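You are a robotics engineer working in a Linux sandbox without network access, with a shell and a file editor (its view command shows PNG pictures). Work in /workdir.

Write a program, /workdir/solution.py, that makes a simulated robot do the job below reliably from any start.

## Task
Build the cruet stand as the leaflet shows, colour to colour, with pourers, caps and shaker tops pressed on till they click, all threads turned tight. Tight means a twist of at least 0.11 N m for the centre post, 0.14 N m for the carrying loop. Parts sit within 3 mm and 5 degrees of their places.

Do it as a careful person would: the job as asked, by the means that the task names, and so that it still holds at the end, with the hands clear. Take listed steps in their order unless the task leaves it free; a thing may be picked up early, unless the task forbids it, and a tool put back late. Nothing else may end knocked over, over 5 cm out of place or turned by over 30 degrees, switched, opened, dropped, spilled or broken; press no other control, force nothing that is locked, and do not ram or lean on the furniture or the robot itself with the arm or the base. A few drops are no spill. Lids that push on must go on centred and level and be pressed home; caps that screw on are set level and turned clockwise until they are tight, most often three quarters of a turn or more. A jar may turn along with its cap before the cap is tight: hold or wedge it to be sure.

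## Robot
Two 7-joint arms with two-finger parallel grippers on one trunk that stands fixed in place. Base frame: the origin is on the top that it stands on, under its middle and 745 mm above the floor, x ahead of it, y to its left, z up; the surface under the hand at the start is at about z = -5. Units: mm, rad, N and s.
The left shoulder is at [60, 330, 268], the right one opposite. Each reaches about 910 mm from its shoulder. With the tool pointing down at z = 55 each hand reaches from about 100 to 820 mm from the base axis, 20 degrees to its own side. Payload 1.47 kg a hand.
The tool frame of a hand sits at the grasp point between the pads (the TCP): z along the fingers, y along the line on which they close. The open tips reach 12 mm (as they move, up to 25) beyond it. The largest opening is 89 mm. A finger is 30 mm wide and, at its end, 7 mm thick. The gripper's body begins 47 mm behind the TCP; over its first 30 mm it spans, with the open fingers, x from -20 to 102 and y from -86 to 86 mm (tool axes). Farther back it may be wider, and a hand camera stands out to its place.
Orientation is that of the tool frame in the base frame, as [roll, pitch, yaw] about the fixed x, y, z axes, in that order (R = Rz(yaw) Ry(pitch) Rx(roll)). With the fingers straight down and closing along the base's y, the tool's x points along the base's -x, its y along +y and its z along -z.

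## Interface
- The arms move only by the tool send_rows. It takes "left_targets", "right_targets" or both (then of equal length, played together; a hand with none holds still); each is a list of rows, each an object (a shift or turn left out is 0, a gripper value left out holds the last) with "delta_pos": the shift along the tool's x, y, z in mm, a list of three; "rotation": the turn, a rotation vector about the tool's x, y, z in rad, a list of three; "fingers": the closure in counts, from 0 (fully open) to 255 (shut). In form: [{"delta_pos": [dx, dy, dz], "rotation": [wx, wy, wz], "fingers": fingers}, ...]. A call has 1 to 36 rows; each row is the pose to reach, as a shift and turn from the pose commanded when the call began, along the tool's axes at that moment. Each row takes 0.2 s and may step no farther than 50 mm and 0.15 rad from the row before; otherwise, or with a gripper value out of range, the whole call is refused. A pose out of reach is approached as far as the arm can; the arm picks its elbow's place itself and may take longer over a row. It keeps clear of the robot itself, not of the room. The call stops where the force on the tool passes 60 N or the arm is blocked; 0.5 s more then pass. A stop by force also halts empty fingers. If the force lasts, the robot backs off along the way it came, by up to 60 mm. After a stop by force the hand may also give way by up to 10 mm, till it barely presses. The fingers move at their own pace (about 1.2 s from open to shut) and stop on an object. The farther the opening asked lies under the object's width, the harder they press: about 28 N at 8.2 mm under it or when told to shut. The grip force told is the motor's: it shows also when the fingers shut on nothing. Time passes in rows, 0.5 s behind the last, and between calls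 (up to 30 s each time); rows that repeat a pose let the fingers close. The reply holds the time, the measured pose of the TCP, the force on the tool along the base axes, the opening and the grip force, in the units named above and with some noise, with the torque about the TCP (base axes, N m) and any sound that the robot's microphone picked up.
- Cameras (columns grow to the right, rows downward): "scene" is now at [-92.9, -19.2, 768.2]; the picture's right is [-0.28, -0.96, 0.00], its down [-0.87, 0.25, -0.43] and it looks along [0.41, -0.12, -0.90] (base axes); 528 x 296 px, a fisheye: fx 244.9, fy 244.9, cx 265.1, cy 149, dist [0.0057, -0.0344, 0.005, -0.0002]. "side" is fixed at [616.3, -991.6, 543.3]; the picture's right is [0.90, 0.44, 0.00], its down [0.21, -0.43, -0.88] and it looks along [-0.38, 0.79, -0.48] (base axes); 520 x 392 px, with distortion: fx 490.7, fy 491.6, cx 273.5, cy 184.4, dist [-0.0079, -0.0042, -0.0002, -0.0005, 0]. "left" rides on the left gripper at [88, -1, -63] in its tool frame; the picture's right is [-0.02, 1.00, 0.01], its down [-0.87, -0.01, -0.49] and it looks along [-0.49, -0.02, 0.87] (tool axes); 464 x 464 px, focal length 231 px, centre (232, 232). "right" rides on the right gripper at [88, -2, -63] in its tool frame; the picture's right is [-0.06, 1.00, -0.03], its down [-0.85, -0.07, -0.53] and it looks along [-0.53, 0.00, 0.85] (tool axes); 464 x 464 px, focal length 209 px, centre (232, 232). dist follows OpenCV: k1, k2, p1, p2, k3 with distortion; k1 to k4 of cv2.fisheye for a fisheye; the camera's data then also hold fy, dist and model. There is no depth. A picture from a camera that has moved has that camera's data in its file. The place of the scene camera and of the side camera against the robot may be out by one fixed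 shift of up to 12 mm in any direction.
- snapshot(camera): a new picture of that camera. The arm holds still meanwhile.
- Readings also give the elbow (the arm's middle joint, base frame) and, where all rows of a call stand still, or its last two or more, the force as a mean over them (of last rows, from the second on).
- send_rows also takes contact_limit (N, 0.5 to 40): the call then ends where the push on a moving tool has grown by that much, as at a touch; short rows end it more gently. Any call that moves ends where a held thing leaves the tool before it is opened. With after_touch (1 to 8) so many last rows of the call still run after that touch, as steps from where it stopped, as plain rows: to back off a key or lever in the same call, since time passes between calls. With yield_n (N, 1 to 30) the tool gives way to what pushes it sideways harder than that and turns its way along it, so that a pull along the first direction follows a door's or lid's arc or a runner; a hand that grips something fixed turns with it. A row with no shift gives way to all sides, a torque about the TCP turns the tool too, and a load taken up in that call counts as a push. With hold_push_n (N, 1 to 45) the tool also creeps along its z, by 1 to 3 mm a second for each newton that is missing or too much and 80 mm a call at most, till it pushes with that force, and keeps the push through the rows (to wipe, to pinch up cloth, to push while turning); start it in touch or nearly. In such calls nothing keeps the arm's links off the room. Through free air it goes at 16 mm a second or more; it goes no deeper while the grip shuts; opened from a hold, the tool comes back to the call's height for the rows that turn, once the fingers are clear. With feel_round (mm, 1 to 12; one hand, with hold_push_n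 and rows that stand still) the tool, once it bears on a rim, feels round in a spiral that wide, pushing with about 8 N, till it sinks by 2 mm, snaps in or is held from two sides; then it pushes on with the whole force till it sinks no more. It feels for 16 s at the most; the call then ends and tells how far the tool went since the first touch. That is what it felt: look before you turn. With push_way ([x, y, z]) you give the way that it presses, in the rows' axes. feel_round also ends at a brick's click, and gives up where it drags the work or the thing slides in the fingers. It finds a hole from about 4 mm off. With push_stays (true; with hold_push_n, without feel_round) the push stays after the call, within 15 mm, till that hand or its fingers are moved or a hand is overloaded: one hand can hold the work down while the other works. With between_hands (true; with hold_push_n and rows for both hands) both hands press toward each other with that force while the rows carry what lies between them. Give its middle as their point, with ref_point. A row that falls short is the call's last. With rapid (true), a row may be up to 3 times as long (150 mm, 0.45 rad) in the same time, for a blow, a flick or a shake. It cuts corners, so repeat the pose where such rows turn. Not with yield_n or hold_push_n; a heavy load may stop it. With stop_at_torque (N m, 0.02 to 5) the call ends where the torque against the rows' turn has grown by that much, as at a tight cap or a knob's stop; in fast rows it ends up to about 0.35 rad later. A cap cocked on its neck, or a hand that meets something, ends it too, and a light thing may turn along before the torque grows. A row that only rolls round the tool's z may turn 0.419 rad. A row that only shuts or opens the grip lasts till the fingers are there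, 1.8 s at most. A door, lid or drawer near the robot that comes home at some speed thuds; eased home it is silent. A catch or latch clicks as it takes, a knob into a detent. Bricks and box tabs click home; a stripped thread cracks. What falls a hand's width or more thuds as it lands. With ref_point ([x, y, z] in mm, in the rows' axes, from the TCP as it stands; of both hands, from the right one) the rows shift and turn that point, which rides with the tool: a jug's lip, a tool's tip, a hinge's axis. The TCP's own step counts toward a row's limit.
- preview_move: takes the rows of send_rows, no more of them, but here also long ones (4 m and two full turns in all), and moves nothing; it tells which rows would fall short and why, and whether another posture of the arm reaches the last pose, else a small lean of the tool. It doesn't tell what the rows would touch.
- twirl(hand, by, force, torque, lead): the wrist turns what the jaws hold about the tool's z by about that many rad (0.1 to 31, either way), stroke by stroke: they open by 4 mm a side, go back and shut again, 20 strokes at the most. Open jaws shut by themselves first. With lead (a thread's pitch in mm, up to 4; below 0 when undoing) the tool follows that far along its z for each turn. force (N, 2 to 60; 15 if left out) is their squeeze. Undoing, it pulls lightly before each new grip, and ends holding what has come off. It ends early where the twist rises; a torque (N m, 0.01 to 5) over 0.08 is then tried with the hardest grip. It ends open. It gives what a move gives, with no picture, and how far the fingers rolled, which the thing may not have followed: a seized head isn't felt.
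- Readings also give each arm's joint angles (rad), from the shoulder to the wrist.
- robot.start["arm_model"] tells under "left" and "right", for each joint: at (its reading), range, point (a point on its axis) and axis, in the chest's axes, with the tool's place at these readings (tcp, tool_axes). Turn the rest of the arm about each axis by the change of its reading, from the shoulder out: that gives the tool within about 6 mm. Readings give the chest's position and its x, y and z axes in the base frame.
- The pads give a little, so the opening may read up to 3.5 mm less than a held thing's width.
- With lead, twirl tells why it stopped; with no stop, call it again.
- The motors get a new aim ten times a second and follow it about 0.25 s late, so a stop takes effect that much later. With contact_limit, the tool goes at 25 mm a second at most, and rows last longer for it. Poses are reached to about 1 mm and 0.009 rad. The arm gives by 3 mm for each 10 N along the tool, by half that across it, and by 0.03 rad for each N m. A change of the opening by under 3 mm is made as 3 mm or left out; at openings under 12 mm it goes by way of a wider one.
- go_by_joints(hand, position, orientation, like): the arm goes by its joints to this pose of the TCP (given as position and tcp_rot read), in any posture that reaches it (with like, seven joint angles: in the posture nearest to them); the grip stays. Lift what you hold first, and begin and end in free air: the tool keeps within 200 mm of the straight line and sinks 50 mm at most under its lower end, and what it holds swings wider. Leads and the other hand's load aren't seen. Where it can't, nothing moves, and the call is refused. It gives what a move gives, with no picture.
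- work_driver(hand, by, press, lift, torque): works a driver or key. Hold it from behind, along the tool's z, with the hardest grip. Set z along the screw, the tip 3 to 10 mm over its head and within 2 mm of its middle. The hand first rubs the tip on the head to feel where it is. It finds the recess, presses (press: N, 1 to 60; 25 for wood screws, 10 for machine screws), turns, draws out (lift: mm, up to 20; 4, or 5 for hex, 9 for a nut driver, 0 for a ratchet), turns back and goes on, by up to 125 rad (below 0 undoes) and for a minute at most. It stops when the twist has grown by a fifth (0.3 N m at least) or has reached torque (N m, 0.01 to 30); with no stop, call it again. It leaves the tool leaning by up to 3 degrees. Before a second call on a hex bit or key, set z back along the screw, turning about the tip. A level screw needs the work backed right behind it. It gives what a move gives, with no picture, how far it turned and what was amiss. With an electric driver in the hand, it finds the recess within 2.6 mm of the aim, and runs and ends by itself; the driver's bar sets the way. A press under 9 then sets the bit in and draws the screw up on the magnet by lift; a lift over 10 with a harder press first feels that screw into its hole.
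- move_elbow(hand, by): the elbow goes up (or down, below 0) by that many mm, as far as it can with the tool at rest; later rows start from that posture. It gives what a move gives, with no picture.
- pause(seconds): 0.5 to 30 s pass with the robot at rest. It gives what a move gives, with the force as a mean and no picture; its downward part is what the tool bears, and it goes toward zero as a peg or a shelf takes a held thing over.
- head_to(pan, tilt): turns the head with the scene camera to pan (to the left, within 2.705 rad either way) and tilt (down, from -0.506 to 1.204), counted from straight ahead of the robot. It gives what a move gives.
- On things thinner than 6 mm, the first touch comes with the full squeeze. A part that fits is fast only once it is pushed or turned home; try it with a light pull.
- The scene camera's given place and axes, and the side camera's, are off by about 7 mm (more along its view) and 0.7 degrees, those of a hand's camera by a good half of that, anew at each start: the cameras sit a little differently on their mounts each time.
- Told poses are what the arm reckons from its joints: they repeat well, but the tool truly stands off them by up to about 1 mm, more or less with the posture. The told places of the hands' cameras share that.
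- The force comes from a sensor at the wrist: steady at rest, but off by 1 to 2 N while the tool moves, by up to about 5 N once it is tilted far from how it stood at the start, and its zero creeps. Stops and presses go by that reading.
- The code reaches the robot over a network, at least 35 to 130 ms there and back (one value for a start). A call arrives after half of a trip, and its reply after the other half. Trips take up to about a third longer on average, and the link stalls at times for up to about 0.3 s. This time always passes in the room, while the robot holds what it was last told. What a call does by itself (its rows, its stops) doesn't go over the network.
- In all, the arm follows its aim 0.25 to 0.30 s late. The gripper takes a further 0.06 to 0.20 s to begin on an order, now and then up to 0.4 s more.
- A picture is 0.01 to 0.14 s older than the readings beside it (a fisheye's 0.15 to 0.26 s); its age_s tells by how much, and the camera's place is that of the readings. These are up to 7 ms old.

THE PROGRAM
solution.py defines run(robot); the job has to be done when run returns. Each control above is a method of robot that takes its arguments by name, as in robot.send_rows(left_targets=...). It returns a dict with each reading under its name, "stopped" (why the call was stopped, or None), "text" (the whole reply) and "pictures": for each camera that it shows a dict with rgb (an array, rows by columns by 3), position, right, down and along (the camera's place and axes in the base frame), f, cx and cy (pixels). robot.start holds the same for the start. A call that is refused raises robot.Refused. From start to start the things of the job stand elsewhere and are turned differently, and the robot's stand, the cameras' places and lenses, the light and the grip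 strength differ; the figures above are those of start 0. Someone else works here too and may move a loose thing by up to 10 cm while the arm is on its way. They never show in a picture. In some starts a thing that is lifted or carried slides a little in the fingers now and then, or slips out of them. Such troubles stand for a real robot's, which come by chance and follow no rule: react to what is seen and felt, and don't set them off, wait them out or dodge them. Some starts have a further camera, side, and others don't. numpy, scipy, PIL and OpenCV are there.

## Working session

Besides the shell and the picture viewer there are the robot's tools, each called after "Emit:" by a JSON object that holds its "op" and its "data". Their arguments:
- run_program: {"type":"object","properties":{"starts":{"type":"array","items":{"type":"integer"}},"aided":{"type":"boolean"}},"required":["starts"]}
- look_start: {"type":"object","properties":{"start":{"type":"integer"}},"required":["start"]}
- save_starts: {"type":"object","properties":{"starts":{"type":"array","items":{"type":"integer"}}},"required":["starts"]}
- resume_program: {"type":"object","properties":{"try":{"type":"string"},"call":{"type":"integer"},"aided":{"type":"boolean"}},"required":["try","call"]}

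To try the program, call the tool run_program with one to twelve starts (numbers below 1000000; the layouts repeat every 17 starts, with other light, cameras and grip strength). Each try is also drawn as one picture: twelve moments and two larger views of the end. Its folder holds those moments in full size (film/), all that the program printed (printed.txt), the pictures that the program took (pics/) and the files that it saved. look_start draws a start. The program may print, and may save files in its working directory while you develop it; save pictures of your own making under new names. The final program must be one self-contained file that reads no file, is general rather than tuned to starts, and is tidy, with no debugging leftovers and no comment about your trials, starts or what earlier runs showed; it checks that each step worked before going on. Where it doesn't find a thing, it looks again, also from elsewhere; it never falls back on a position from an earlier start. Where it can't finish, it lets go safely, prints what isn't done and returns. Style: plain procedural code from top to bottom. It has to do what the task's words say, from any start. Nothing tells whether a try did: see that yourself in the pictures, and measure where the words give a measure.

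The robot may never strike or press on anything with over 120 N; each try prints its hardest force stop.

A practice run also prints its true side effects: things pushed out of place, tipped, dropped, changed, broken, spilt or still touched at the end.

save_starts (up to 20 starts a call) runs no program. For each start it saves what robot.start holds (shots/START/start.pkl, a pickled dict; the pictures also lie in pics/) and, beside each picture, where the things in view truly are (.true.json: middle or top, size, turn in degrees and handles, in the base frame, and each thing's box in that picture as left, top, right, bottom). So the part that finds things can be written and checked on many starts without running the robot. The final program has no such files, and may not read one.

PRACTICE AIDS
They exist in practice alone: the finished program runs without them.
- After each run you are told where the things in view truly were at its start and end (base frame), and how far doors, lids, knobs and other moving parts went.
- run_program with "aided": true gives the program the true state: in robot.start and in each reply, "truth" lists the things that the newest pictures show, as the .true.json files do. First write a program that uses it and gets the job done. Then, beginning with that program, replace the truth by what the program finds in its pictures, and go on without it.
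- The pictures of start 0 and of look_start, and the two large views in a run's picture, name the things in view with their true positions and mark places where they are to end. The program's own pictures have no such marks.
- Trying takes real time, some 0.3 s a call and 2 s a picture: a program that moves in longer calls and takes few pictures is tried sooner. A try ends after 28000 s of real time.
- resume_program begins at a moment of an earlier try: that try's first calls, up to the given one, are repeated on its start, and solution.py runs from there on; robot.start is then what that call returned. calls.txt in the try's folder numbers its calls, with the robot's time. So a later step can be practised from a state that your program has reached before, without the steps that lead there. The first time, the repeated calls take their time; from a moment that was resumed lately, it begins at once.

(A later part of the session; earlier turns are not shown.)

```bash
cd /workdir/dev; cat p3_eye.py p4_shape.py
```

```text
# ---------------------------------------------------------------- pictures

def camera(view):
    """The place and the axes of a view's camera, corrected by how it sits on its mount."""
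    mount = W['mount'][view['hand']]
    return view['place'] + view['axes'] @ mount[:3], view['axes'] @ Rot.from_rotvec(mount[3:]).as_matrix()


def project(view, X):
    eye, axes = camera(view)
    d = (X - eye) @ axes
    return d[..., :2] / np.maximum(d[..., 2:], 1.0) * view['f'] + view['centre']


def sample(image, pixels):
    """The image's values at the pixels; 0 outside of it."""
    flat = pixels.reshape(-1, 2).astype(np.float32)
    rows = np.pad(flat, ((0, 1000 - len(flat) % 1000), (0, 0))).reshape(-1, 1000, 2)
    values = cv2.remap(image, np.clip(rows, -9, 9000), None, cv2.INTER_LINEAR)
    return values.reshape((-1,) + image.shape[2:])[:len(flat)].reshape(pixels.shape[:-1] + image.shape[2:])


BALL = unit(np.random.default_rng(0).normal(size=(100, 3)))


def cover(view, mask, balls):
    """Clears the mask where the hull of some balls (x, y, z, radius) stands in the picture."""
    eye, axes = camera(view)
    X = (balls[:, None, :3] + balls[:, None, 3:] * BALL).reshape(-1, 3)
    X = X[(X - eye) @ axes[:, 2] > 10]
    if len(X) > 2:
        cv2.fillConvexPoly(mask, cv2.convexHull(project(view, X).astype(np.int32)), 0)


def edge_field(rgb):
    """The edges of a picture as vectors of twice their normal's angle, 1 long where an edge is plain."""
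    level = 8 * (cv2.GaussianBlur(rgb.mean(2), (0, 0), 2)[..., None] + 20)
    gx, gy = cv2.Sobel(rgb, -1, 1, 0) / level, cv2.Sobel(rgb, -1, 0, 1) / level
    field = np.dstack([(gx * gx - gy * gy).mean(2), (2 * gx * gy).mean(2)])
    power = (gx * gx + gy * gy).mean(2)
    return cv2.GaussianBlur(field / (power[..., None] + 0.04 ** 2), (0, 0), 0.7)


def snap(hand):
    """A new view of a hand's camera. Its mask `clear` leaves out what the robot itself hides."""
    reply = W['robot'].snapshot(camera=hand)
    picture = reply['pictures'][hand]
    rgb = cv2.GaussianBlur(np.asarray(picture['rgb'], np.float32), (0, 0), 0.7)
    view = dict(hand=hand, place=np.array(picture['position'], float), f=picture['f'], rgb=rgb,
                axes=Rot.from_matrix(np.c_[picture['right'], picture['down'], picture['along']]).as_matrix(),
                centre=np.array([picture['cx'], picture['cy']]) - 0.5, clear=np.zeros(rgb.shape[:2], np.float32))
    view['clear'][4:-4, 4:-4] = 1
    (p, R), balls = tool_pose(hand), hand_balls(opening(hand))
    for group in (balls[:20], balls[20:40], balls[40:43], balls[43:46], balls[46:64]):
        cover(view, view['clear'], np.c_[group[:, :3] @ R.T + p, 1.25 * group[:, 3] + 1])
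    view['edges'] = edges = edge_field(rgb)
    view['corners'] = cv2.GaussianBlur(np.linalg.norm(edges, axis=2), (0, 0), 6) - np.linalg.norm(cv2.GaussianBlur(edges, (0, 0), 6), axis=2)
    view['albedo'] = rgb / (2 * cv2.medianBlur(rgb.mean(2).astype(np.uint8), 101)[..., None].astype(np.float32) + 1)
    keep(view, picture, reply.get('truth'))  # DEV
    return view


# For each colour: its hue and how far that may stray (degrees), and the saturation at which it begins.
HUES = dict(blue=(220, 25, 0.3), orange=(22, 11, 0.4), green=(132, 25, 0.25), yellow=(46, 11, 0.4), red=(1, 12, 0.4))


def likeness(rgb, colour):
    """How well pixels (1 is white) match a colour, from 0 to 1."""
    hue, saturation, value = cv2.cvtColor(np.float32(rgb).reshape(1, -1, 3), cv2.COLOR_RGB2HSV)[0].T
    if colour == 'black':
        match = np.clip((0.5 - value) / 0.2, 0, 1) * np.clip((0.6 - saturation) / 0.25, 0, 1)
    else:
        middle, stray, least = HUES[colour]
        match = np.exp(-0.5 * (((hue - middle + 180) % 360 - 180) / stray) ** 2) * np.clip((saturation - least) / 0.2, 0, 1)
    return match.reshape(np.shape(rgb)[:-1])


# ---------------------------------------------------------------- shapes

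def solid(profile, at=(0, 0, 0), axis=UP):
    """A turned body. Its profile is a polygon of (radius, height), counterclockwise."""
    profile = np.array(profile, float)
    mask = np.zeros((int(4 * profile[:, 1].max()) + 9, int(4 * profile[:, 0].max()) + 5), np.uint8)
    cv2.fillPoly(mask, [np.round((profile + [0, 1]) * 64).astype(np.int32)], 1, shift=4)
    return dict(profile=profile, at=np.array(at, float), axis=np.array(axis, float), mask=cv2.erode(mask, np.ones((3, 3))) > 0)


def tube(inner, outer, height, **place):
    return solid([(inner, 0), (outer, 0), (outer, height), (inner, height)], **place)


def inside(shape, X):
    hit = np.zeros(X.shape[:-1], bool)
    for s in shape:
        d = X - s['at']
        z = d @ s['axis']
        r = np.sqrt(np.maximum((d * d).sum(-1) - z * z, 0))
        rows, columns = s['mask'].shape
        hit |= s['mask'][np.clip(np.round(4 * z + 4).astype(int), 0, rows - 1), np.minimum(np.round(4 * r).astype(int), columns - 1)]
    return hit


def contours(s, eye):
    """Points on the rims and on the sides of a turned body as seen from eye, with their tangents."""
    a, profile = s['axis'], s['profile']
    height = (eye - s['at']) @ a
    u = eye - s['at'] - height * a + 1e-6
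    distance, u = np.linalg.norm(u), unit(u)
    v = np.cross(a, u)
    sides = np.roll(profile, -1, 0) - profile
    normals = unit(np.c_[sides[:, 1], -sides[:, 0]])
    points, tangents = [], []
    for i, ((r, z), (dr, dz)) in enumerate(zip(profile, sides)):
        angle = (np.arange(int(2 * r)) + 0.5) * 2 * np.pi / max(int(2 * r), 1)
        faces = [(distance * np.cos(angle) - r) * n[0] + (height - z) * n[1] > 0 for n in (normals[i - 1], normals[i])]
        angle = angle[(faces[0] != faces[1]) | (faces[0] & (normals[i - 1] @ normals[i] < 0.5))]
        out = np.cos(angle)[:, None] * u + np.sin(angle)[:, None] * v
        points.append(r * out + z * a)
        tangents.append(np.cross(a, out))
        cosine = (r + (height - z) * dr / dz) / distance if dz and r else 1
        for sign in (-1, 1) if abs(cosine) < 1 else ():
            out = cosine * u + sign * np.sqrt(1 - cosine ** 2) * v
            count = int(np.hypot(dr, dz) / 3 + 0.5)
            t = (np.arange(count)[:, None] + 0.5) / max(count, 1)
            points.append((r + t * dr) * out + (z + t * dz) * a)
            tangents.append(np.tile(unit(dr * out + dz * a), (count, 1)))
    return np.vstack(points) + s['at'], np.vstack(tangents)


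def outline(shape, eye):
    """The edges of a shape that show from eye: points, tangents, and which lie against the background."""
    X, T = (np.vstack(rows) for rows in zip(*(contours(s, eye) for s in shape)))
    ray, steps = unit(eye - X)[:, None], np.r_[1:12, 12:60:2, 60:150:5][:, None]
    shown = ~inside(shape, X[:, None] + ray * steps).any(1)
    X, T, ray = X[shown], T[shown], ray[shown]
    across = 0.8 * unit(np.cross(T, ray[:, 0]))
    behind = [inside(shape, Y[:, None] + ray * np.r_[-steps, [[0]], steps]).any(1) for Y in (X + across, X - across)]
    return X, T, behind[0] != behind[1]


def find_edges(view, image, X, T, reach):
    """For outline points: how a shift moves each across its edge, the way to that edge, and a weight."""
    across = unit(np.cross(T, camera(view)[0] - X))
    pixel = project(view, X)
    normal = unit(project(view, X + 0.1 * T) - pixel) @ [[0, 1], [-1, 0]]
    gain = ((project(view, X + 0.1 * across) - pixel) * normal).sum(1) * 10
    t = np.arange(-reach - 1, reach + 1.01, 0.25)
    values = sample(image, pixel[:, None] + normal[:, None] * t[:, None])
    slope, t = np.linalg.norm(values[:, 6:] - values[:, :-6], axis=2), t[3:-3]
    peak = np.argmax(slope * np.exp(-0.5 * (t / reach) ** 2), 1)
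    top = slope[np.arange(len(X)), peak]
    share = np.maximum(slope - 0.6 * top[:, None], 0) * (np.abs(t - t[peak, None]) < 1.3) + 1e-9
    weight = top ** 2 / (top ** 2 + 100) * (sample(view['clear'], pixel) > 0.99)
    return across * gain[:, None], (share * t).sum(1) / share.sum(1), weight


def fit(shape, p, R, views, spread, grey=1.0, mount_spread=1e-4, reaches=(4, 3, 2, 1.5, 1.5)):
    """Moves a shape till its outline lies on the edges in the views; also gives the share that does.

    spread tells how far it may shift along, and turn about, the base's axes. grey is the weight of
    brightness against colour. With mount_spread 1 the cameras' mounts are fitted along with it."""
    images = [view['rgb'] - (1 - grey) * view['rgb'].mean(2, keepdims=True) for view in views]
    stiffness = 0.25 / np.r_[spread, mount_spread * np.tile([4, 4, 5, 0.008, 0.008, 0.008], 2)] ** 2
    moved, share = np.r_[np.zeros(6), W['mount']['left'], W['mount']['right']] * (mount_spread == 1), 0.0
    for reach in reaches if views else ():
        rows, ways, weights, counts = [], [], [], []
        for view, image in zip(views, images):
            eye = camera(view)[0]
            X, T, outer = outline(shape, (eye - p) @ R)
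            X, T = X @ R.T + p, T @ R.T
            shift, way, weight = find_edges(view, image, X, T, reach)
            mounts = [np.hstack([shift @ view['axes'], np.cross(X - eye, shift) @ view['axes']]) * -(view['hand'] == hand) for hand in HANDS]
            rows.append(np.hstack([shift, np.cross(X - p, shift)] + mounts))
            ways.append(way)
            weights.append(weight * np.where(outer, 1, 0.4))
            counts.append(outer & (weight > 0))
        J, way, weight, counted = np.vstack(rows), np.hstack(ways), np.hstack(weights), np.hstack(counts)
        step = np.zeros(18)
        for _ in range(6):
            trust = weight / (1 + ((way - J @ step) / (0.35 * reach)) ** 2)
            step = np.linalg.solve(J.T @ (J * trust[:, None]) + np.diag(stiffness), J.T @ (trust * way) - stiffness * moved)
        moved += step
        p, R, share = p + step[:3], Rot.from_rotvec(step[3:6]).as_matrix() @ R, trust[counted].sum() / (counted.sum() + 10)
        W['mount']['left'] += step[6:12]
        W['mount']['right'] += step[12:]
    return p, R, share
```

```bash
cd /workdir/dev; cat p5_parts.py
```

```text
# ---------------------------------------------------------------- the parts

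# The wells, counterclockwise round the base. The first lies 30 degrees left of the board's x.
COLOURS = ('blue', 'black', 'orange', 'green', 'yellow', 'red')
CRUETS, SHAKERS = ('black', 'yellow', 'blue', 'red'), ('orange', 'green')
WELLS = {colour: 60 * heading(np.radians(30 + 60 * k)) for k, colour in enumerate(COLOURS)}
BOTTLES, SMALL = ('cruet', 'shaker'), ('pourer', 'cap', 'top')
LYING, OVER = np.pi / 2, np.pi

# Each kind stands on z = 0 of its own frame. middle: the height of the point that it is sought by;
# rests: its tilt, and that point's height over the ground, in the ways that it can rest;
# paint: the radius and the heights at which it shows its colour; period: the turn after which it looks the same.
KINDS = dict(
    base=dict(shape=[tube(0, 25.4, 0.6, at=WELLS[colour] - 0.6 * UP) for colour in HUES], middle=0, period=2 * np.pi),
    plate=dict(shape=[tube(6.5, 14, 12)] + [tube(21.5, 25.5, 3.5, at=at) for at in WELLS.values()],
               radius=85.5, height=12, middle=6, rests=[(0, 14), (0, 7)], period=np.pi / 3, bulk=[(85.5, 0, 4), (14, 4, 12)]),
    cruet=dict(shape=[solid([(0, 0), (19.7, 0), (19.7, 74), (10.5, 88), (10.5, 102), (7.5, 102), (7.5, 88), (0, 88)])],
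               radius=20, height=102, middle=70, rests=[(0, 70), (LYING, 20)], paint=(20, 40, 58),
               bulk=[(20, 0, 77), (15.5, 77, 85), (10.5, 85, 102)]),
    shaker=dict(shape=[solid([(0, 0), (20, 0), (20, 67), (17.5, 70), (17.5, 78), (13.5, 78), (13.5, 68), (0, 68)])],
                radius=20, height=78, middle=65, rests=[(0, 65), (LYING, 20)], paint=(20, 38, 57)),
    top=dict(shape=[solid([(0, 9), (18, 9), (18, 0), (21.3, 0), (21.3, 11), (18.5, 13), (0, 13)])],
             radius=21.3, height=13, middle=6.5, rests=[(0, 6.5), (LYING, 21.3), (OVER, 6.5)], paint=(12, 13, 13)),
    loop=dict(shape=[tube(0, 13, 14), solid([(18 + 2.4 * np.cos(a), 2.4 + 2.4 * np.sin(a)) for a in np.arange(8) * np.pi / 4],
                                           at=(-2.4, 0, 34.5), axis=(1, 0, 0))],
              radius=20.5, height=55, middle=17, rests=[(1.81, 11.2), (0, 17)], period=np.pi, bulk=[(13, 0, 19), (20.5, 19, 55)]),
    post=dict(shape=[solid([(0, 0), (13.5, 0), (13.5, 4), (9, 4), (9, 33), (6, 33), (6, 133), (3, 133), (3, 143), (0, 143)])],
              radius=13.5, height=143, middle=30, rests=[(0, 30), (1.63, 11.7)], bulk=[(13.5, 0, 4), (9, 4, 33), (6, 33, 143)]),
    sleeve=dict(shape=[tube(6.7, 11.5, 89)], radius=11.5, height=89, middle=80, rests=[(0, 80), (LYING, 11.5)]),
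    pourer=dict(shape=[solid([(0, 0), (6, 0), (7, 2), (7, 10), (12.3, 10), (12.3, 20), (3.7, 20), (3.7, 31), (2.3, 39), (0, 39)])],
                radius=12.3, height=39, middle=15, rests=[(LYING, 12.3), (0, 15), (2.056, 13.2), (1.01, 13.1)],
                paint=(10, 14, 16), bulk=[(7, 0, 10), (12.3, 10, 20), (4, 20, 39)]),
    cap=dict(shape=[solid([(0, 19), (4.2, 19), (4.2, 2.5), (6.2, 0), (9.1, 0), (9.35, 21.3), (7.8, 22.8), (0, 22.8)])],
             radius=9.5, height=23, middle=11.5, rests=[(LYING, 9.5), (0, 11.5), (OVER, 11.5)], paint=(8, 8, 15)))

PARTS = ['post', 'plate', 'sleeve', 'loop'] + [f'{colour} {kind}' for kind, colours in (
    ('shaker', SHAKERS), ('cruet', CRUETS), ('pourer', CRUETS), ('cap', CRUETS), ('top', SHAKERS)) for colour in colours]


def kind_of(name):
    return name.split()[-1]


def colour_of(name):
    return name.split()[0]


def middle_of(name):
    part = W['parts'][name]
    return part['p'] + KINDS[kind_of(name)]['middle'] * part['R'][:, 2]


def part_blocks(name):
    part, kind = W['parts'][name], KINDS[kind_of(name)]
    return [block(part['p'] + (low + high) / 2 * part['R'][:, 2], [0, 0, (high - low) / 2], radius, part['R'])
            for radius, low, high in kind.get('bulk', [(kind['radius'], 0, kind['height'])])]


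def part_balls(name):
    """Balls round a part, in its own frame."""
    kind = KINDS[kind_of(name)]
    if name == 'plate':
        return np.array([[*(r * heading(a) + 4 * UP), 12] for r in (40, 76) for a in np.arange(0, 6.2, 17 / r)])
    return np.array([[0, 0, z, kind['radius'] + 2] for z in np.linspace(6, kind['height'] - 6, int(kind['height'] / 12))])


# ---------------------------------------------------------------- the board

BOARD_TOP, BOARD_THICKNESS = -16.6, 8.0


def on_board(X):
    """Points given in the board's frame, whose origin is the base's middle at the height of the wells' rims."""
    p, R = W['board']
    return np.asarray(X, float) @ R.T + p


def board_block(low, high, radius=0.0):
    low, high = np.array(low, float), np.array(high, float)
    return block(on_board((low + high) / 2 + BOARD_TOP * UP), (high - low) / 2, radius, W['board'][1])


def ground(X):
    """The points of the board or of the table under X."""
    top = W['board'][0][2] + BOARD_TOP
    X = X * [1, 1, 0] + top * UP
    return X - BOARD_THICKNESS * UP * (block_distance(board_block([-132, -451, -8], [234, 451, 0]), X) > 0.5)[..., None]


def grid(middle, half_x, half_y, step):
    x, y = (np.arange(-(half // step), half // step + 1) * step for half in (half_x, half_y))
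    return np.stack(np.meshgrid(x, y, 0.0, indexing='ij'), -1)[:, :, 0] + middle


# ---------------------------------------------------------------- finding parts in pictures

@lru_cache(maxsize=None)
def sketch(kind, toward):
    """Some points of a kind's outline as seen from a direction, and second ones a little along its edges."""
    X, T, outer = outline(KINDS[kind]['shape'], KINDS[kind]['middle'] * UP + 280 * unit(toward))
    order = np.r_[np.arange(len(X)), np.flatnonzero(outer)]
    pick = order[np.linspace(0, len(order) - 1, 40 if kind in SMALL else 70).astype(int)]
    return np.stack([X[pick], X[pick] + 0.3 * T[pick]])


def match(kind, middles, R, views):
    """How well a kind's outline lies on the views' edges, for many places of its middle."""
    total, weight = np.zeros(len(middles)), np.full(len(middles), 0.1)
    for view in views:
        toward = (camera(view)[0] - middles) @ R
        worth = sample(np.maximum(view['clear'], kind in ('base', 'plate')), project(view, middles))
        worth = worth * np.minimum(250 ** 2 / (toward ** 2).sum(1), 2)
        near = worth > 0.25
        if not near.any():
            continue
        toward, spin = unit(toward[near]), 1.0
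        if 'period' not in KINDS[kind]:
            spin = np.exp(1j * bearing(toward.T))[:, None, None]
            toward = np.c_[np.hypot(toward[:, 0], toward[:, 1]), 0 * toward[:, 1], toward[:, 2]]
        steps = np.round(toward * (4 if 'period' in KINDS[kind] else 16))
        _, first, which = np.unique(steps @ [1, 40, 1600], return_index=True, return_inverse=True)
        X = np.stack([sketch(kind, tuple(steps[i])) for i in first])[which]
        flat = (X[..., 0] + 1j * X[..., 1]) * spin
        X = np.stack([flat.real, flat.imag, X[..., 2] - KINDS[kind]['middle']], -1)
        pixels = project(view, (X.reshape(-1, 3) @ R.T).reshape(X.shape) + middles[near, None, None])
        dx, dy = np.moveaxis(pixels[:, 1] - pixels[:, 0], -1, 0)
        (cosine, sine), clear = np.moveaxis(sample(view['edges'], pixels[:, 0]), -1, 0), sample(view['clear'], pixels[:, 0])
        total[near] -= worth[near] * (clear * (cosine * (dx * dx - dy * dy) + sine * 2 * dx * dy) / (dx * dx + dy * dy + 1e-12)).mean(1)
        weight[near] += worth[near] * clear.mean(1)
    return total / weight


def promise(name, X, views):
    """How much the views suggest a part's middle at each point, by colour or by a wealth of edges."""
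    total, weight = 0, 0.3
    for view in views:
        pixels = project(view, X)
        worth = sample(view['clear'], pixels) * np.minimum(400 ** 2 / ((X - camera(view)[0]) ** 2).sum(1), 3)
        if kind_of(name) in SMALL:
            cue = cv2.GaussianBlur(likeness(view['albedo'], colour_of(name)), (0, 0), 2.5) * np.sqrt(view['corners'] + 0.01)
        elif kind_of(name) in BOTTLES:
            cue = cv2.GaussianBlur(np.minimum(view['albedo'].min(2), 0.8), (0, 0), 4)
        else:
            cue = view['corners']
        total, weight = total + worth * np.sqrt(sample(cue, pixels).clip(0)), weight + worth
    return total / weight


def tint(kind, p, R, views):
    """The colour of a part in a pose, with 1 for white."""
    radius, low, high = KINDS[kind]['paint']
    total, weight = np.full(3, 1e-4), 1e-4
    for view in views:
        toward = camera(view)[0] - p - high * R[:, 2]
        side = unit(toward) - (unit(toward) @ R[:, 2]) * R[:, 2]
        ring = p + radius * np.array([turn(R[:, 2], a) @ unit(side) for a in np.linspace(-0.9, 0.9, 7)])
        pixels = project(view, ring + np.linspace(low, high, 7)[:, None, None] * R[:, 2])
        worth, colours = 1e5 * sample(view['clear'], pixels).min() / (toward @ toward), sample(view['albedo'], pixels)
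        if kind in BOTTLES:
            # A label is judged against the white body under it, and by its darker parts, which bear no print.
            below = project(view, ring + 24 * R[:, 2])
            colours = (colours / (sample(view['albedo'], below) + 0.01)).reshape(-1, 3)
            colours = colours[np.argsort(colours.min(1))[:25]]
            worth *= (side @ side) ** 2 * sample(view['clear'], below).min()
        total, weight = total + worth * np.median(colours.reshape(-1, 3), 0), weight + worth
    return total / weight


def label_colour(kind, rgb):
    """The colour, of those that a kind of bottle has, that is nearest to a label's."""
    hue, saturation, value = cv2.cvtColor(np.float32([[rgb]]), cv2.COLOR_RGB2HSV)[0, 0]
    if kind == 'cruet' and value < 0.58:
        return 'black'
    colours = SHAKERS if kind == 'shaker' else CRUETS[1:]
    return min(colours, key=lambda colour: abs(wrap(np.radians(hue - HUES[colour][0])))) if saturation > 0.15 else None


def outline_merit(kind, p, R, views):
    return match(kind, p[None] + KINDS[kind]['middle'] * R[:, 2], R, views)[0]


def merit(name, p, R, views):
    """How well the views show a part in a pose, by its outline and its colour."""
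    kind, share = kind_of(name), 1.0
    if 'paint' in KINDS[kind]:
        rgb = tint(kind, p, R, views)
        share = 0.4 + 0.6 * min(1, 2 * likeness(rgb, colour_of(name)))
        if kind in BOTTLES and label_colour(kind, rgb) == colour_of(name):
            share = max(share, 0.88)
    return share * outline_merit(kind, p, R, views)


def best_poses(name, middles, axes, views, count):
    """The distinct poses, of all with these middles and axes, in which a part matches best: (merit, p, R)."""
    kind, best = kind_of(name), []
    scores = np.array([match(kind, middles, R, views) for R in axes])
    while len(best) < count and scores.max() > -1:
        k, i = np.unravel_index(scores.argmax(), scores.shape)
        p = middles[i] - KINDS[kind]['middle'] * axes[k][:, 2]
        best.append((merit(name, p, axes[k], views), p, axes[k]))
        scores[:, np.linalg.norm(middles - middles[i], axis=1) < 18] = -1
    return best


def likely_middles(name, middles, views):
    """Those of many points that are worth matching: for a small part the ones round the peaks of its promise."""
    worth, near = promise(name, middles, views), []
    order = np.argsort(-worth)
    if kind_of(name) not in SMALL:
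        return middles[order[:1500]]
    middles = left = middles[order[:4000]]
    while len(left) and len(near) < 16:
        near.append(middles[np.linalg.norm(middles - left[0], axis=1) < 9])
        left = left[np.linalg.norm(left - left[0], axis=1) > 15]
    return np.vstack(near)


def search(name, places, views, count=3, lift=0):
    """The poses in which a part matches best, resting lift over the ground at any of the places: (merit, p, R), best first."""
    kind, info, found = kind_of(name), KINDS[kind_of(name)], []
    views = [without_cloth(view) for view in views] if kind in SMALL else views
    for tilt, height in info['rests']:
        middles = ground(places) + (height + lift) * UP
        middles = likely_middles(name, middles, views) if len(middles) > 400 else middles
        period = 2 * np.pi if np.sin(tilt) > 0.3 else info.get('period', 0.01)
        step = 8 / max(info['radius'], info['middle'], info['height'] - info['middle'], 24)
        axes = [turn(UP, yaw) @ turn([0, 1, 0], tilt) for yaw in np.linspace(0, period, int(period / step) + 1, endpoint=False)]
        for _, p, R in best_poses(name, middles, axes, views, count):
            near = grid(p + info['middle'] * R[:, 2], 2.4, 2.4, 1.2).reshape(-1, 3)
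            found += best_poses(name, near, [turn(UP, k * step / 3) @ R for k in (0, 1, -1)[:len(axes)]], views, 1)
        found.sort(key=lambda f: -f[0])
        if info['height'] > 50 and found[0][0] > 0.4:
            break
    return found[:count]


def block_balls(b):
    """Points whose hull is a block."""
    ring = np.array([heading(a) for a in np.arange(0.2, 6.28, 0.39)])
    X = np.vstack([np.sign(ring) * b['half'] + b['radius'] * ring + z * UP for z in (-b['half'][2], b['half'][2])])
    return np.c_[X @ b['axes'].T + b['middle'], np.full(len(X), 2.0)]


def without(views, blocks):
    """Copies of the views in which the blocks are masked out."""
    views = [dict(view, clear=view['clear'].copy()) for view in views]
    for view in views:
        for b in blocks:
            cover(view, view['clear'], block_balls(b))
    return views


def without_cloth(view):
    """A copy of a view in which a pale cloth is masked out, since its rim may hang over a small part."""
    away, (red, green, _) = np.ones_like(view['clear']), cv2.split(view['rgb'])
    for b in W['cloths']:
        cover(view, away, block_balls(dict(b, radius=55)))
    if away.all():
        return view
    pale = (away == 0) & (red > 0.85 * green) & (green > 0.55 * np.percentile(green[away == 0], 90))
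    core = cv2.erode(cv2.medianBlur(np.uint8(pale), 5), np.ones((13, 13)))
    return dict(view, clear=view['clear'] * (1 - cv2.dilate(core, np.ones((13, 13)))))
```

```bash
cd /workdir/dev; cat p6_survey.py
```

```text
# ---------------------------------------------------------------- what stands around

def ground_blocks():
    """The table and the board, with the board's nests, pegs and strips."""
    blocks = [board_block([-900, -900, -100], [900, 900, -BOARD_THICKNESS]), board_block([-132, -451, -20], [234, 451, 0]),
              board_block([62, 289, 0], [218, 301, 8]), board_block([115, 199, 0], [165, 211, 8])]
    blocks += [board_block([x, y, 0], [x, y, 9], 13) for x, y in ((-75, 255), (-75, 190), (-70, -270), (-70, -335))]
    return blocks + [board_block([x, y, 0], [x, y, 15], 5) for x, y in ((55, -145), (140, 265))]


def standing_blocks(but=()):
    """All that stands on the table or beside it, but for some parts."""
    held = [grip['name'] for grip in W['held'].values()]
    parts = [b for name in W['parts'] if name not in but and name not in held for b in part_blocks(name)]
    return robot_blocks() + W['fixtures'] + W['cloths'] * ('cloth' not in but) + [block(W['base'][0] - 10 * UP, [0, 0, 10], 92)] + parts


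def obstacles(but=()):
    if 'board' not in W:
        return robot_blocks() + [block([400, 0, 0], [600, 900, 170])]
    walls = [board_block([-1500, 730, -800], [1500, 900, 1500]), block([-500, 0, 0], [120, 2000, 1500])]
    return ground_blocks() + standing_blocks(but) + walls + W['unseen']


def held_balls(hand):
    if hand not in W['held']:
        return np.zeros((0, 4))
    grip = W['held'][hand]
    balls = part_balls(grip['name'])
    return np.c_[balls[:, :3] @ grip['R'].T + grip['p'], balls[:, 3]]


# ---------------------------------------------------------------- looking

CAMERA_AT, CAMERA_RAY = np.array([88.0, 0, -63]), np.array([-np.sin(0.35), 0, np.cos(0.35)])


def nearer_hand(X):
    return 'left' if X[1] > 0 else 'right'


def look(hand, target, distance, wish, but=()):
    """A view of a point from about a distance, or None. wish(way to the camera, tool axes) rates the poses."""
    if not park(other_hand(hand)):
        return None
    R = np.array([tool_axes(yaw, tilt) for tilt in (-0.75, -0.55, -0.35, -0.15, 0.1, 0.35, 0.7, 0.95, 1.15)
                  for yaw in np.arange(12) * np.pi / 6] * 3)
    farther = np.repeat([1, 1.25, 1.6], len(R) // 3)
    way = -R @ CAMERA_RAY
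    p = target + distance * farther[:, None] * way - R @ CAMERA_AT
    blocks = obstacles()
    gap = tool_gaps(p, R, np.vstack([hand_balls(89), held_balls(hand), [45, 0, -30, 30], [0, 0, -15, 25]]), blocks).min(1)
    sight = gaps(target + way[:, None] * np.linspace(25, distance, 14)[:, None], np.zeros(14), standing_blocks(but)).min(1)
    cost = wish(way, R) + 5 * (farther - 1) + 0.3 * np.clip(12 - sight, 0, 16) + np.where(gap > 18, 0, np.inf)
    for some in np.array_split(np.argsort(cost)[:np.isfinite(cost).sum()], [30, 100]):
        if len(some):
            q, strain = find_postures(hand, p[some, None], R[some, None], blocks, joints(hand))
            total = cost[some] + strain + 0.4 * np.abs(q - joints(hand)).max(1)
            for k in np.argsort(total)[:3]:
                if np.isfinite(total[k]) and travel(hand, q[k]):
                    set_opening(hand, opening(hand) if hand in W['held'] else 89)
                    return snap(hand)
    return None


def look_round(hand, target, distance, count, but=(), slant=0.6, views=()):
    """Adds views of a point, each from a new direction, slant off the vertical."""
    views = list(views)
    for _ in range(count):
        had = [unit(camera(view)[0] - target) for view in views]
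        view = look(hand, target, distance, lambda way, R: 8 * (np.arccos(way[:, 2].clip(0, 1)) - slant) ** 2
                    + sum(12 * np.maximum(way @ other - 0.6, 0) for other in had), but)
        views += [view] if view else []
    return views


# ---------------------------------------------------------------- the survey

RIMS = KINDS['base']['shape']


def blend(X, views, cue):
    """The mean over the views of a cue (a function of a view's pixels) at each point."""
    total, weight = 0, 0.3
    for view in views:
        pixels = project(view, X)
        clear = sample(view['clear'], pixels)
        total, weight = total + clear * cue(sample(view['rgb'], pixels) / (2 * np.median(view['rgb'][::8, ::8]))), weight + clear
    return total / weight


def find_base(views):
    """The base's rough pose, from the colours of its wells: (score, p, R)."""
    X, best = grid([380, 0, 18], 400, 600, 4), (0, None, None)
    maps = {colour: blend(X, views, lambda rgb: likeness(rgb, colour)) for colour in HUES}
    spots = {colour: cv2.GaussianBlur(m, (0, 0), 3) - cv2.GaussianBlur(m, (0, 0), 9) for colour, m in maps.items()}
    for yaw in np.arange(0, 6.28, 0.08):
        R = turn(UP, yaw)
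        score = sum(np.sqrt(np.roll(spots[c], -np.round(R @ WELLS[c] / 4)[:2].astype(int), (0, 1)).clip(0)) for c in HUES)
        if score.max() > best[0]:
            best = (score.max(), X.reshape(-1, 3)[score.argmax()], R)
    return best


def calibrate():
    """Finds the base, and from many views of it how each camera sits on its hand. Gives those views."""
    views, score = [], 0
    for roll in (1.5, 0.0, -1.5):
        for hand, inward in zip(HANDS, (-roll, roll)) if score < 2.4 else ():
            q = np.r_[W['park'][hand][:6], inward]
            if travel(hand, q) or park(other_hand(hand)) and travel(hand, q):
                views.append(snap(hand))
                score, p, R = find_base(views)
    log('base', score, p)  # DEV
    if score < 1.8:
        return []
    W['board'] = W['base'] = fit(RIMS, p, R, views, [20, 20, 3, 1e-4, 1e-4, 0.3], 0.1, 1, (5, 4, 3, 2))[:2]
    W['unseen'] = [board_block([-250, -700, 0], [400, 700, 150]), board_block([325, -350, 0], [600, 350, 265])]
    choose_parks(p[1])
    for hand in HANDS:
        ahead = bearing(p - W['arm'][hand]['point'][0])
        for yaw, tilt, distance in ((2.1, -0.35, 250), (0.5, -0.35, 250), (0.3, 0.95, 330), (-1.0, 0.35, 270), (-2.1, -0.35, 250)):
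            wanted = tool_axes(ahead + yaw, tilt)
            view = look(hand, W['base'][0], distance, lambda way, R: 6 * (3 - (R * wanted).sum((1, 2))))
            views += [view] if view else []
    p, R, share = fit(RIMS, *W['base'], views, [20, 20, 10, 1e-4, 1e-4, 0.3], 0.1, 1, (9, 7, 5, 3, 2, 1.5, 1.5))
    log('calibrated', p, np.degrees(bearing(R[:, 0])), share, *[W['mount'][h] * [1, 1, 1, 200, 200, 200] for h in HANDS])  # DEV
    W['board'] = W['base'] = (p, R)
    return views if share > 0.3 else []


def find_fixtures(views):
    """The leaflet, which leans back behind the board, and any pale cloth on the table."""
    slope, foot = turn([0, 1, 0], -np.radians(60)), np.array([243, 0, BOARD_TOP - BOARD_THICKNESS])
    sheet = on_board(grid([70, 0, 0], 60, 480, 4) @ slope.T + foot)
    pale = blend(sheet, views, lambda rgb: rgb.min(-1) / (rgb.max(-1) + 0.01) * np.minimum(rgb.min(-1), 0.6)).mean(0)
    y = 4 * np.convolve(pale, np.ones(105), 'same').argmax() - 480
    W['fixtures'] = [block(on_board(slope @ [155, y, -10] + foot), [155, 214, 13], 0, W['board'][1] @ slope),
                     board_block([250, y - 214, -8], [450, y + 214, -4]), board_block([380, y - 135, -8], [450, y + 135, 200])]
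    places = grid([50, -30, BOARD_TOP + 10], 330, 650, 8)
    pale = blend(on_board(places), without(views, standing_blocks()), lambda rgb: (rgb[..., 1] > 0.58) & (rgb[..., 0] > 0.92 * rgb[..., 1]))
    pale = (cv2.blur(np.float32(pale), (7, 7)) > 0.75) & (ground(on_board(places))[..., 2] < W['board'][0][2] + BOARD_TOP - 1)
    count, labels = cv2.connectedComponents(pale.astype(np.uint8))
    for X in (places[labels == label] for label in range(1, count)):
        if len(X) > 25:
            W['cloths'].append(board_block([*X.min(0)[:2], -8], [*X.max(0)[:2], 25]))
            log('pale', X.min(0), X.max(0))  # DEV
    log('leaflet', y)  # DEV


def free_places(places, but=()):
    places = places.reshape(-1, 3)
    for b in standing_blocks(but):
        places = places[block_distance(b, ground(places) + 10 * UP) > 4]
    return places


def find_parts(places, views):
    """Looks for the parts over the places. The plain ones are taken first; what is found is no false match for the next."""
    for least in (0.38, 0.1):
        for kind in ('plate', 'shaker', 'cruet', 'top', 'cap', 'pourer', 'loop', 'post', 'sleeve'):
            for name in (name for name in PARTS if kind_of(name) == kind and name not in W['parts']):
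                found = search(name, free_places(places), without(views, standing_blocks()), 6 if kind in BOTTLES else 4)
                score, p, R = found[0]
                log('found', name, score, p, R[:, 2], [round(float(f[0]), 2) for f in found[1:]])  # DEV
                if score > least:
                    W['parts'][name] = dict(p=p, R=R)


def scan_table(slant=0.0):
    """Views of the whole table, from above or, with a slant, from its left or right."""
    views = []
    for x, y in ((150, -220), (170, -450), (-110, -470), (-150, -200), (-150, 200), (-110, 450), (150, 450), (150, 220)):
        target = on_board([x, y, BOARD_TOP])
        for hand in (nearer_hand(target), other_hand(nearer_hand(target))):
            view = look(hand, target, 290, lambda way, R: 20 * (1 - way @ unit([abs(slant) / 3, slant, 1])))
            if view:
                views.append(view)
                break
    return views


def table_places():
    return on_board(grid([40, -20, 0], 340, 640, 3.5))


def survey():
    views = calibrate()
    if not views:
        return False
    views += scan_table()
    W['board'] = W['base'] = fit(RIMS, *W['base'], views, [20, 20, 10, 1e-4, 1e-4, 0.3], 0.1, 1, (2, 1.5, 1.5))[:2]
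    log('calibrated', W['base'][0], *[W['mount'][h] * [1, 1, 1, 200, 200, 200] for h in HANDS])  # DEV
    find_fixtures(views)
    find_parts(table_places(), views[2:])
    W['unseen'] = []
    for hand in (other_hand(nearer_hand(W['base'][0])), nearer_hand(W['base'][0])):
        views += look_round(hand, W['base'][0], 140, 2)
    W['board'] = W['base'] = fit(RIMS, *W['base'], without(views, [b for name in W['parts'] for b in part_blocks(name)]), [20, 20, 10, 1e-4, 1e-4, 0.3], 0.1, 1, (3, 2, 1.5, 1.5))[:2]
    log('calibrated', W['base'][0], *[W['mount'][h] * [1, 1, 1, 200, 200, 200] for h in HANDS])  # DEV
    return True
```

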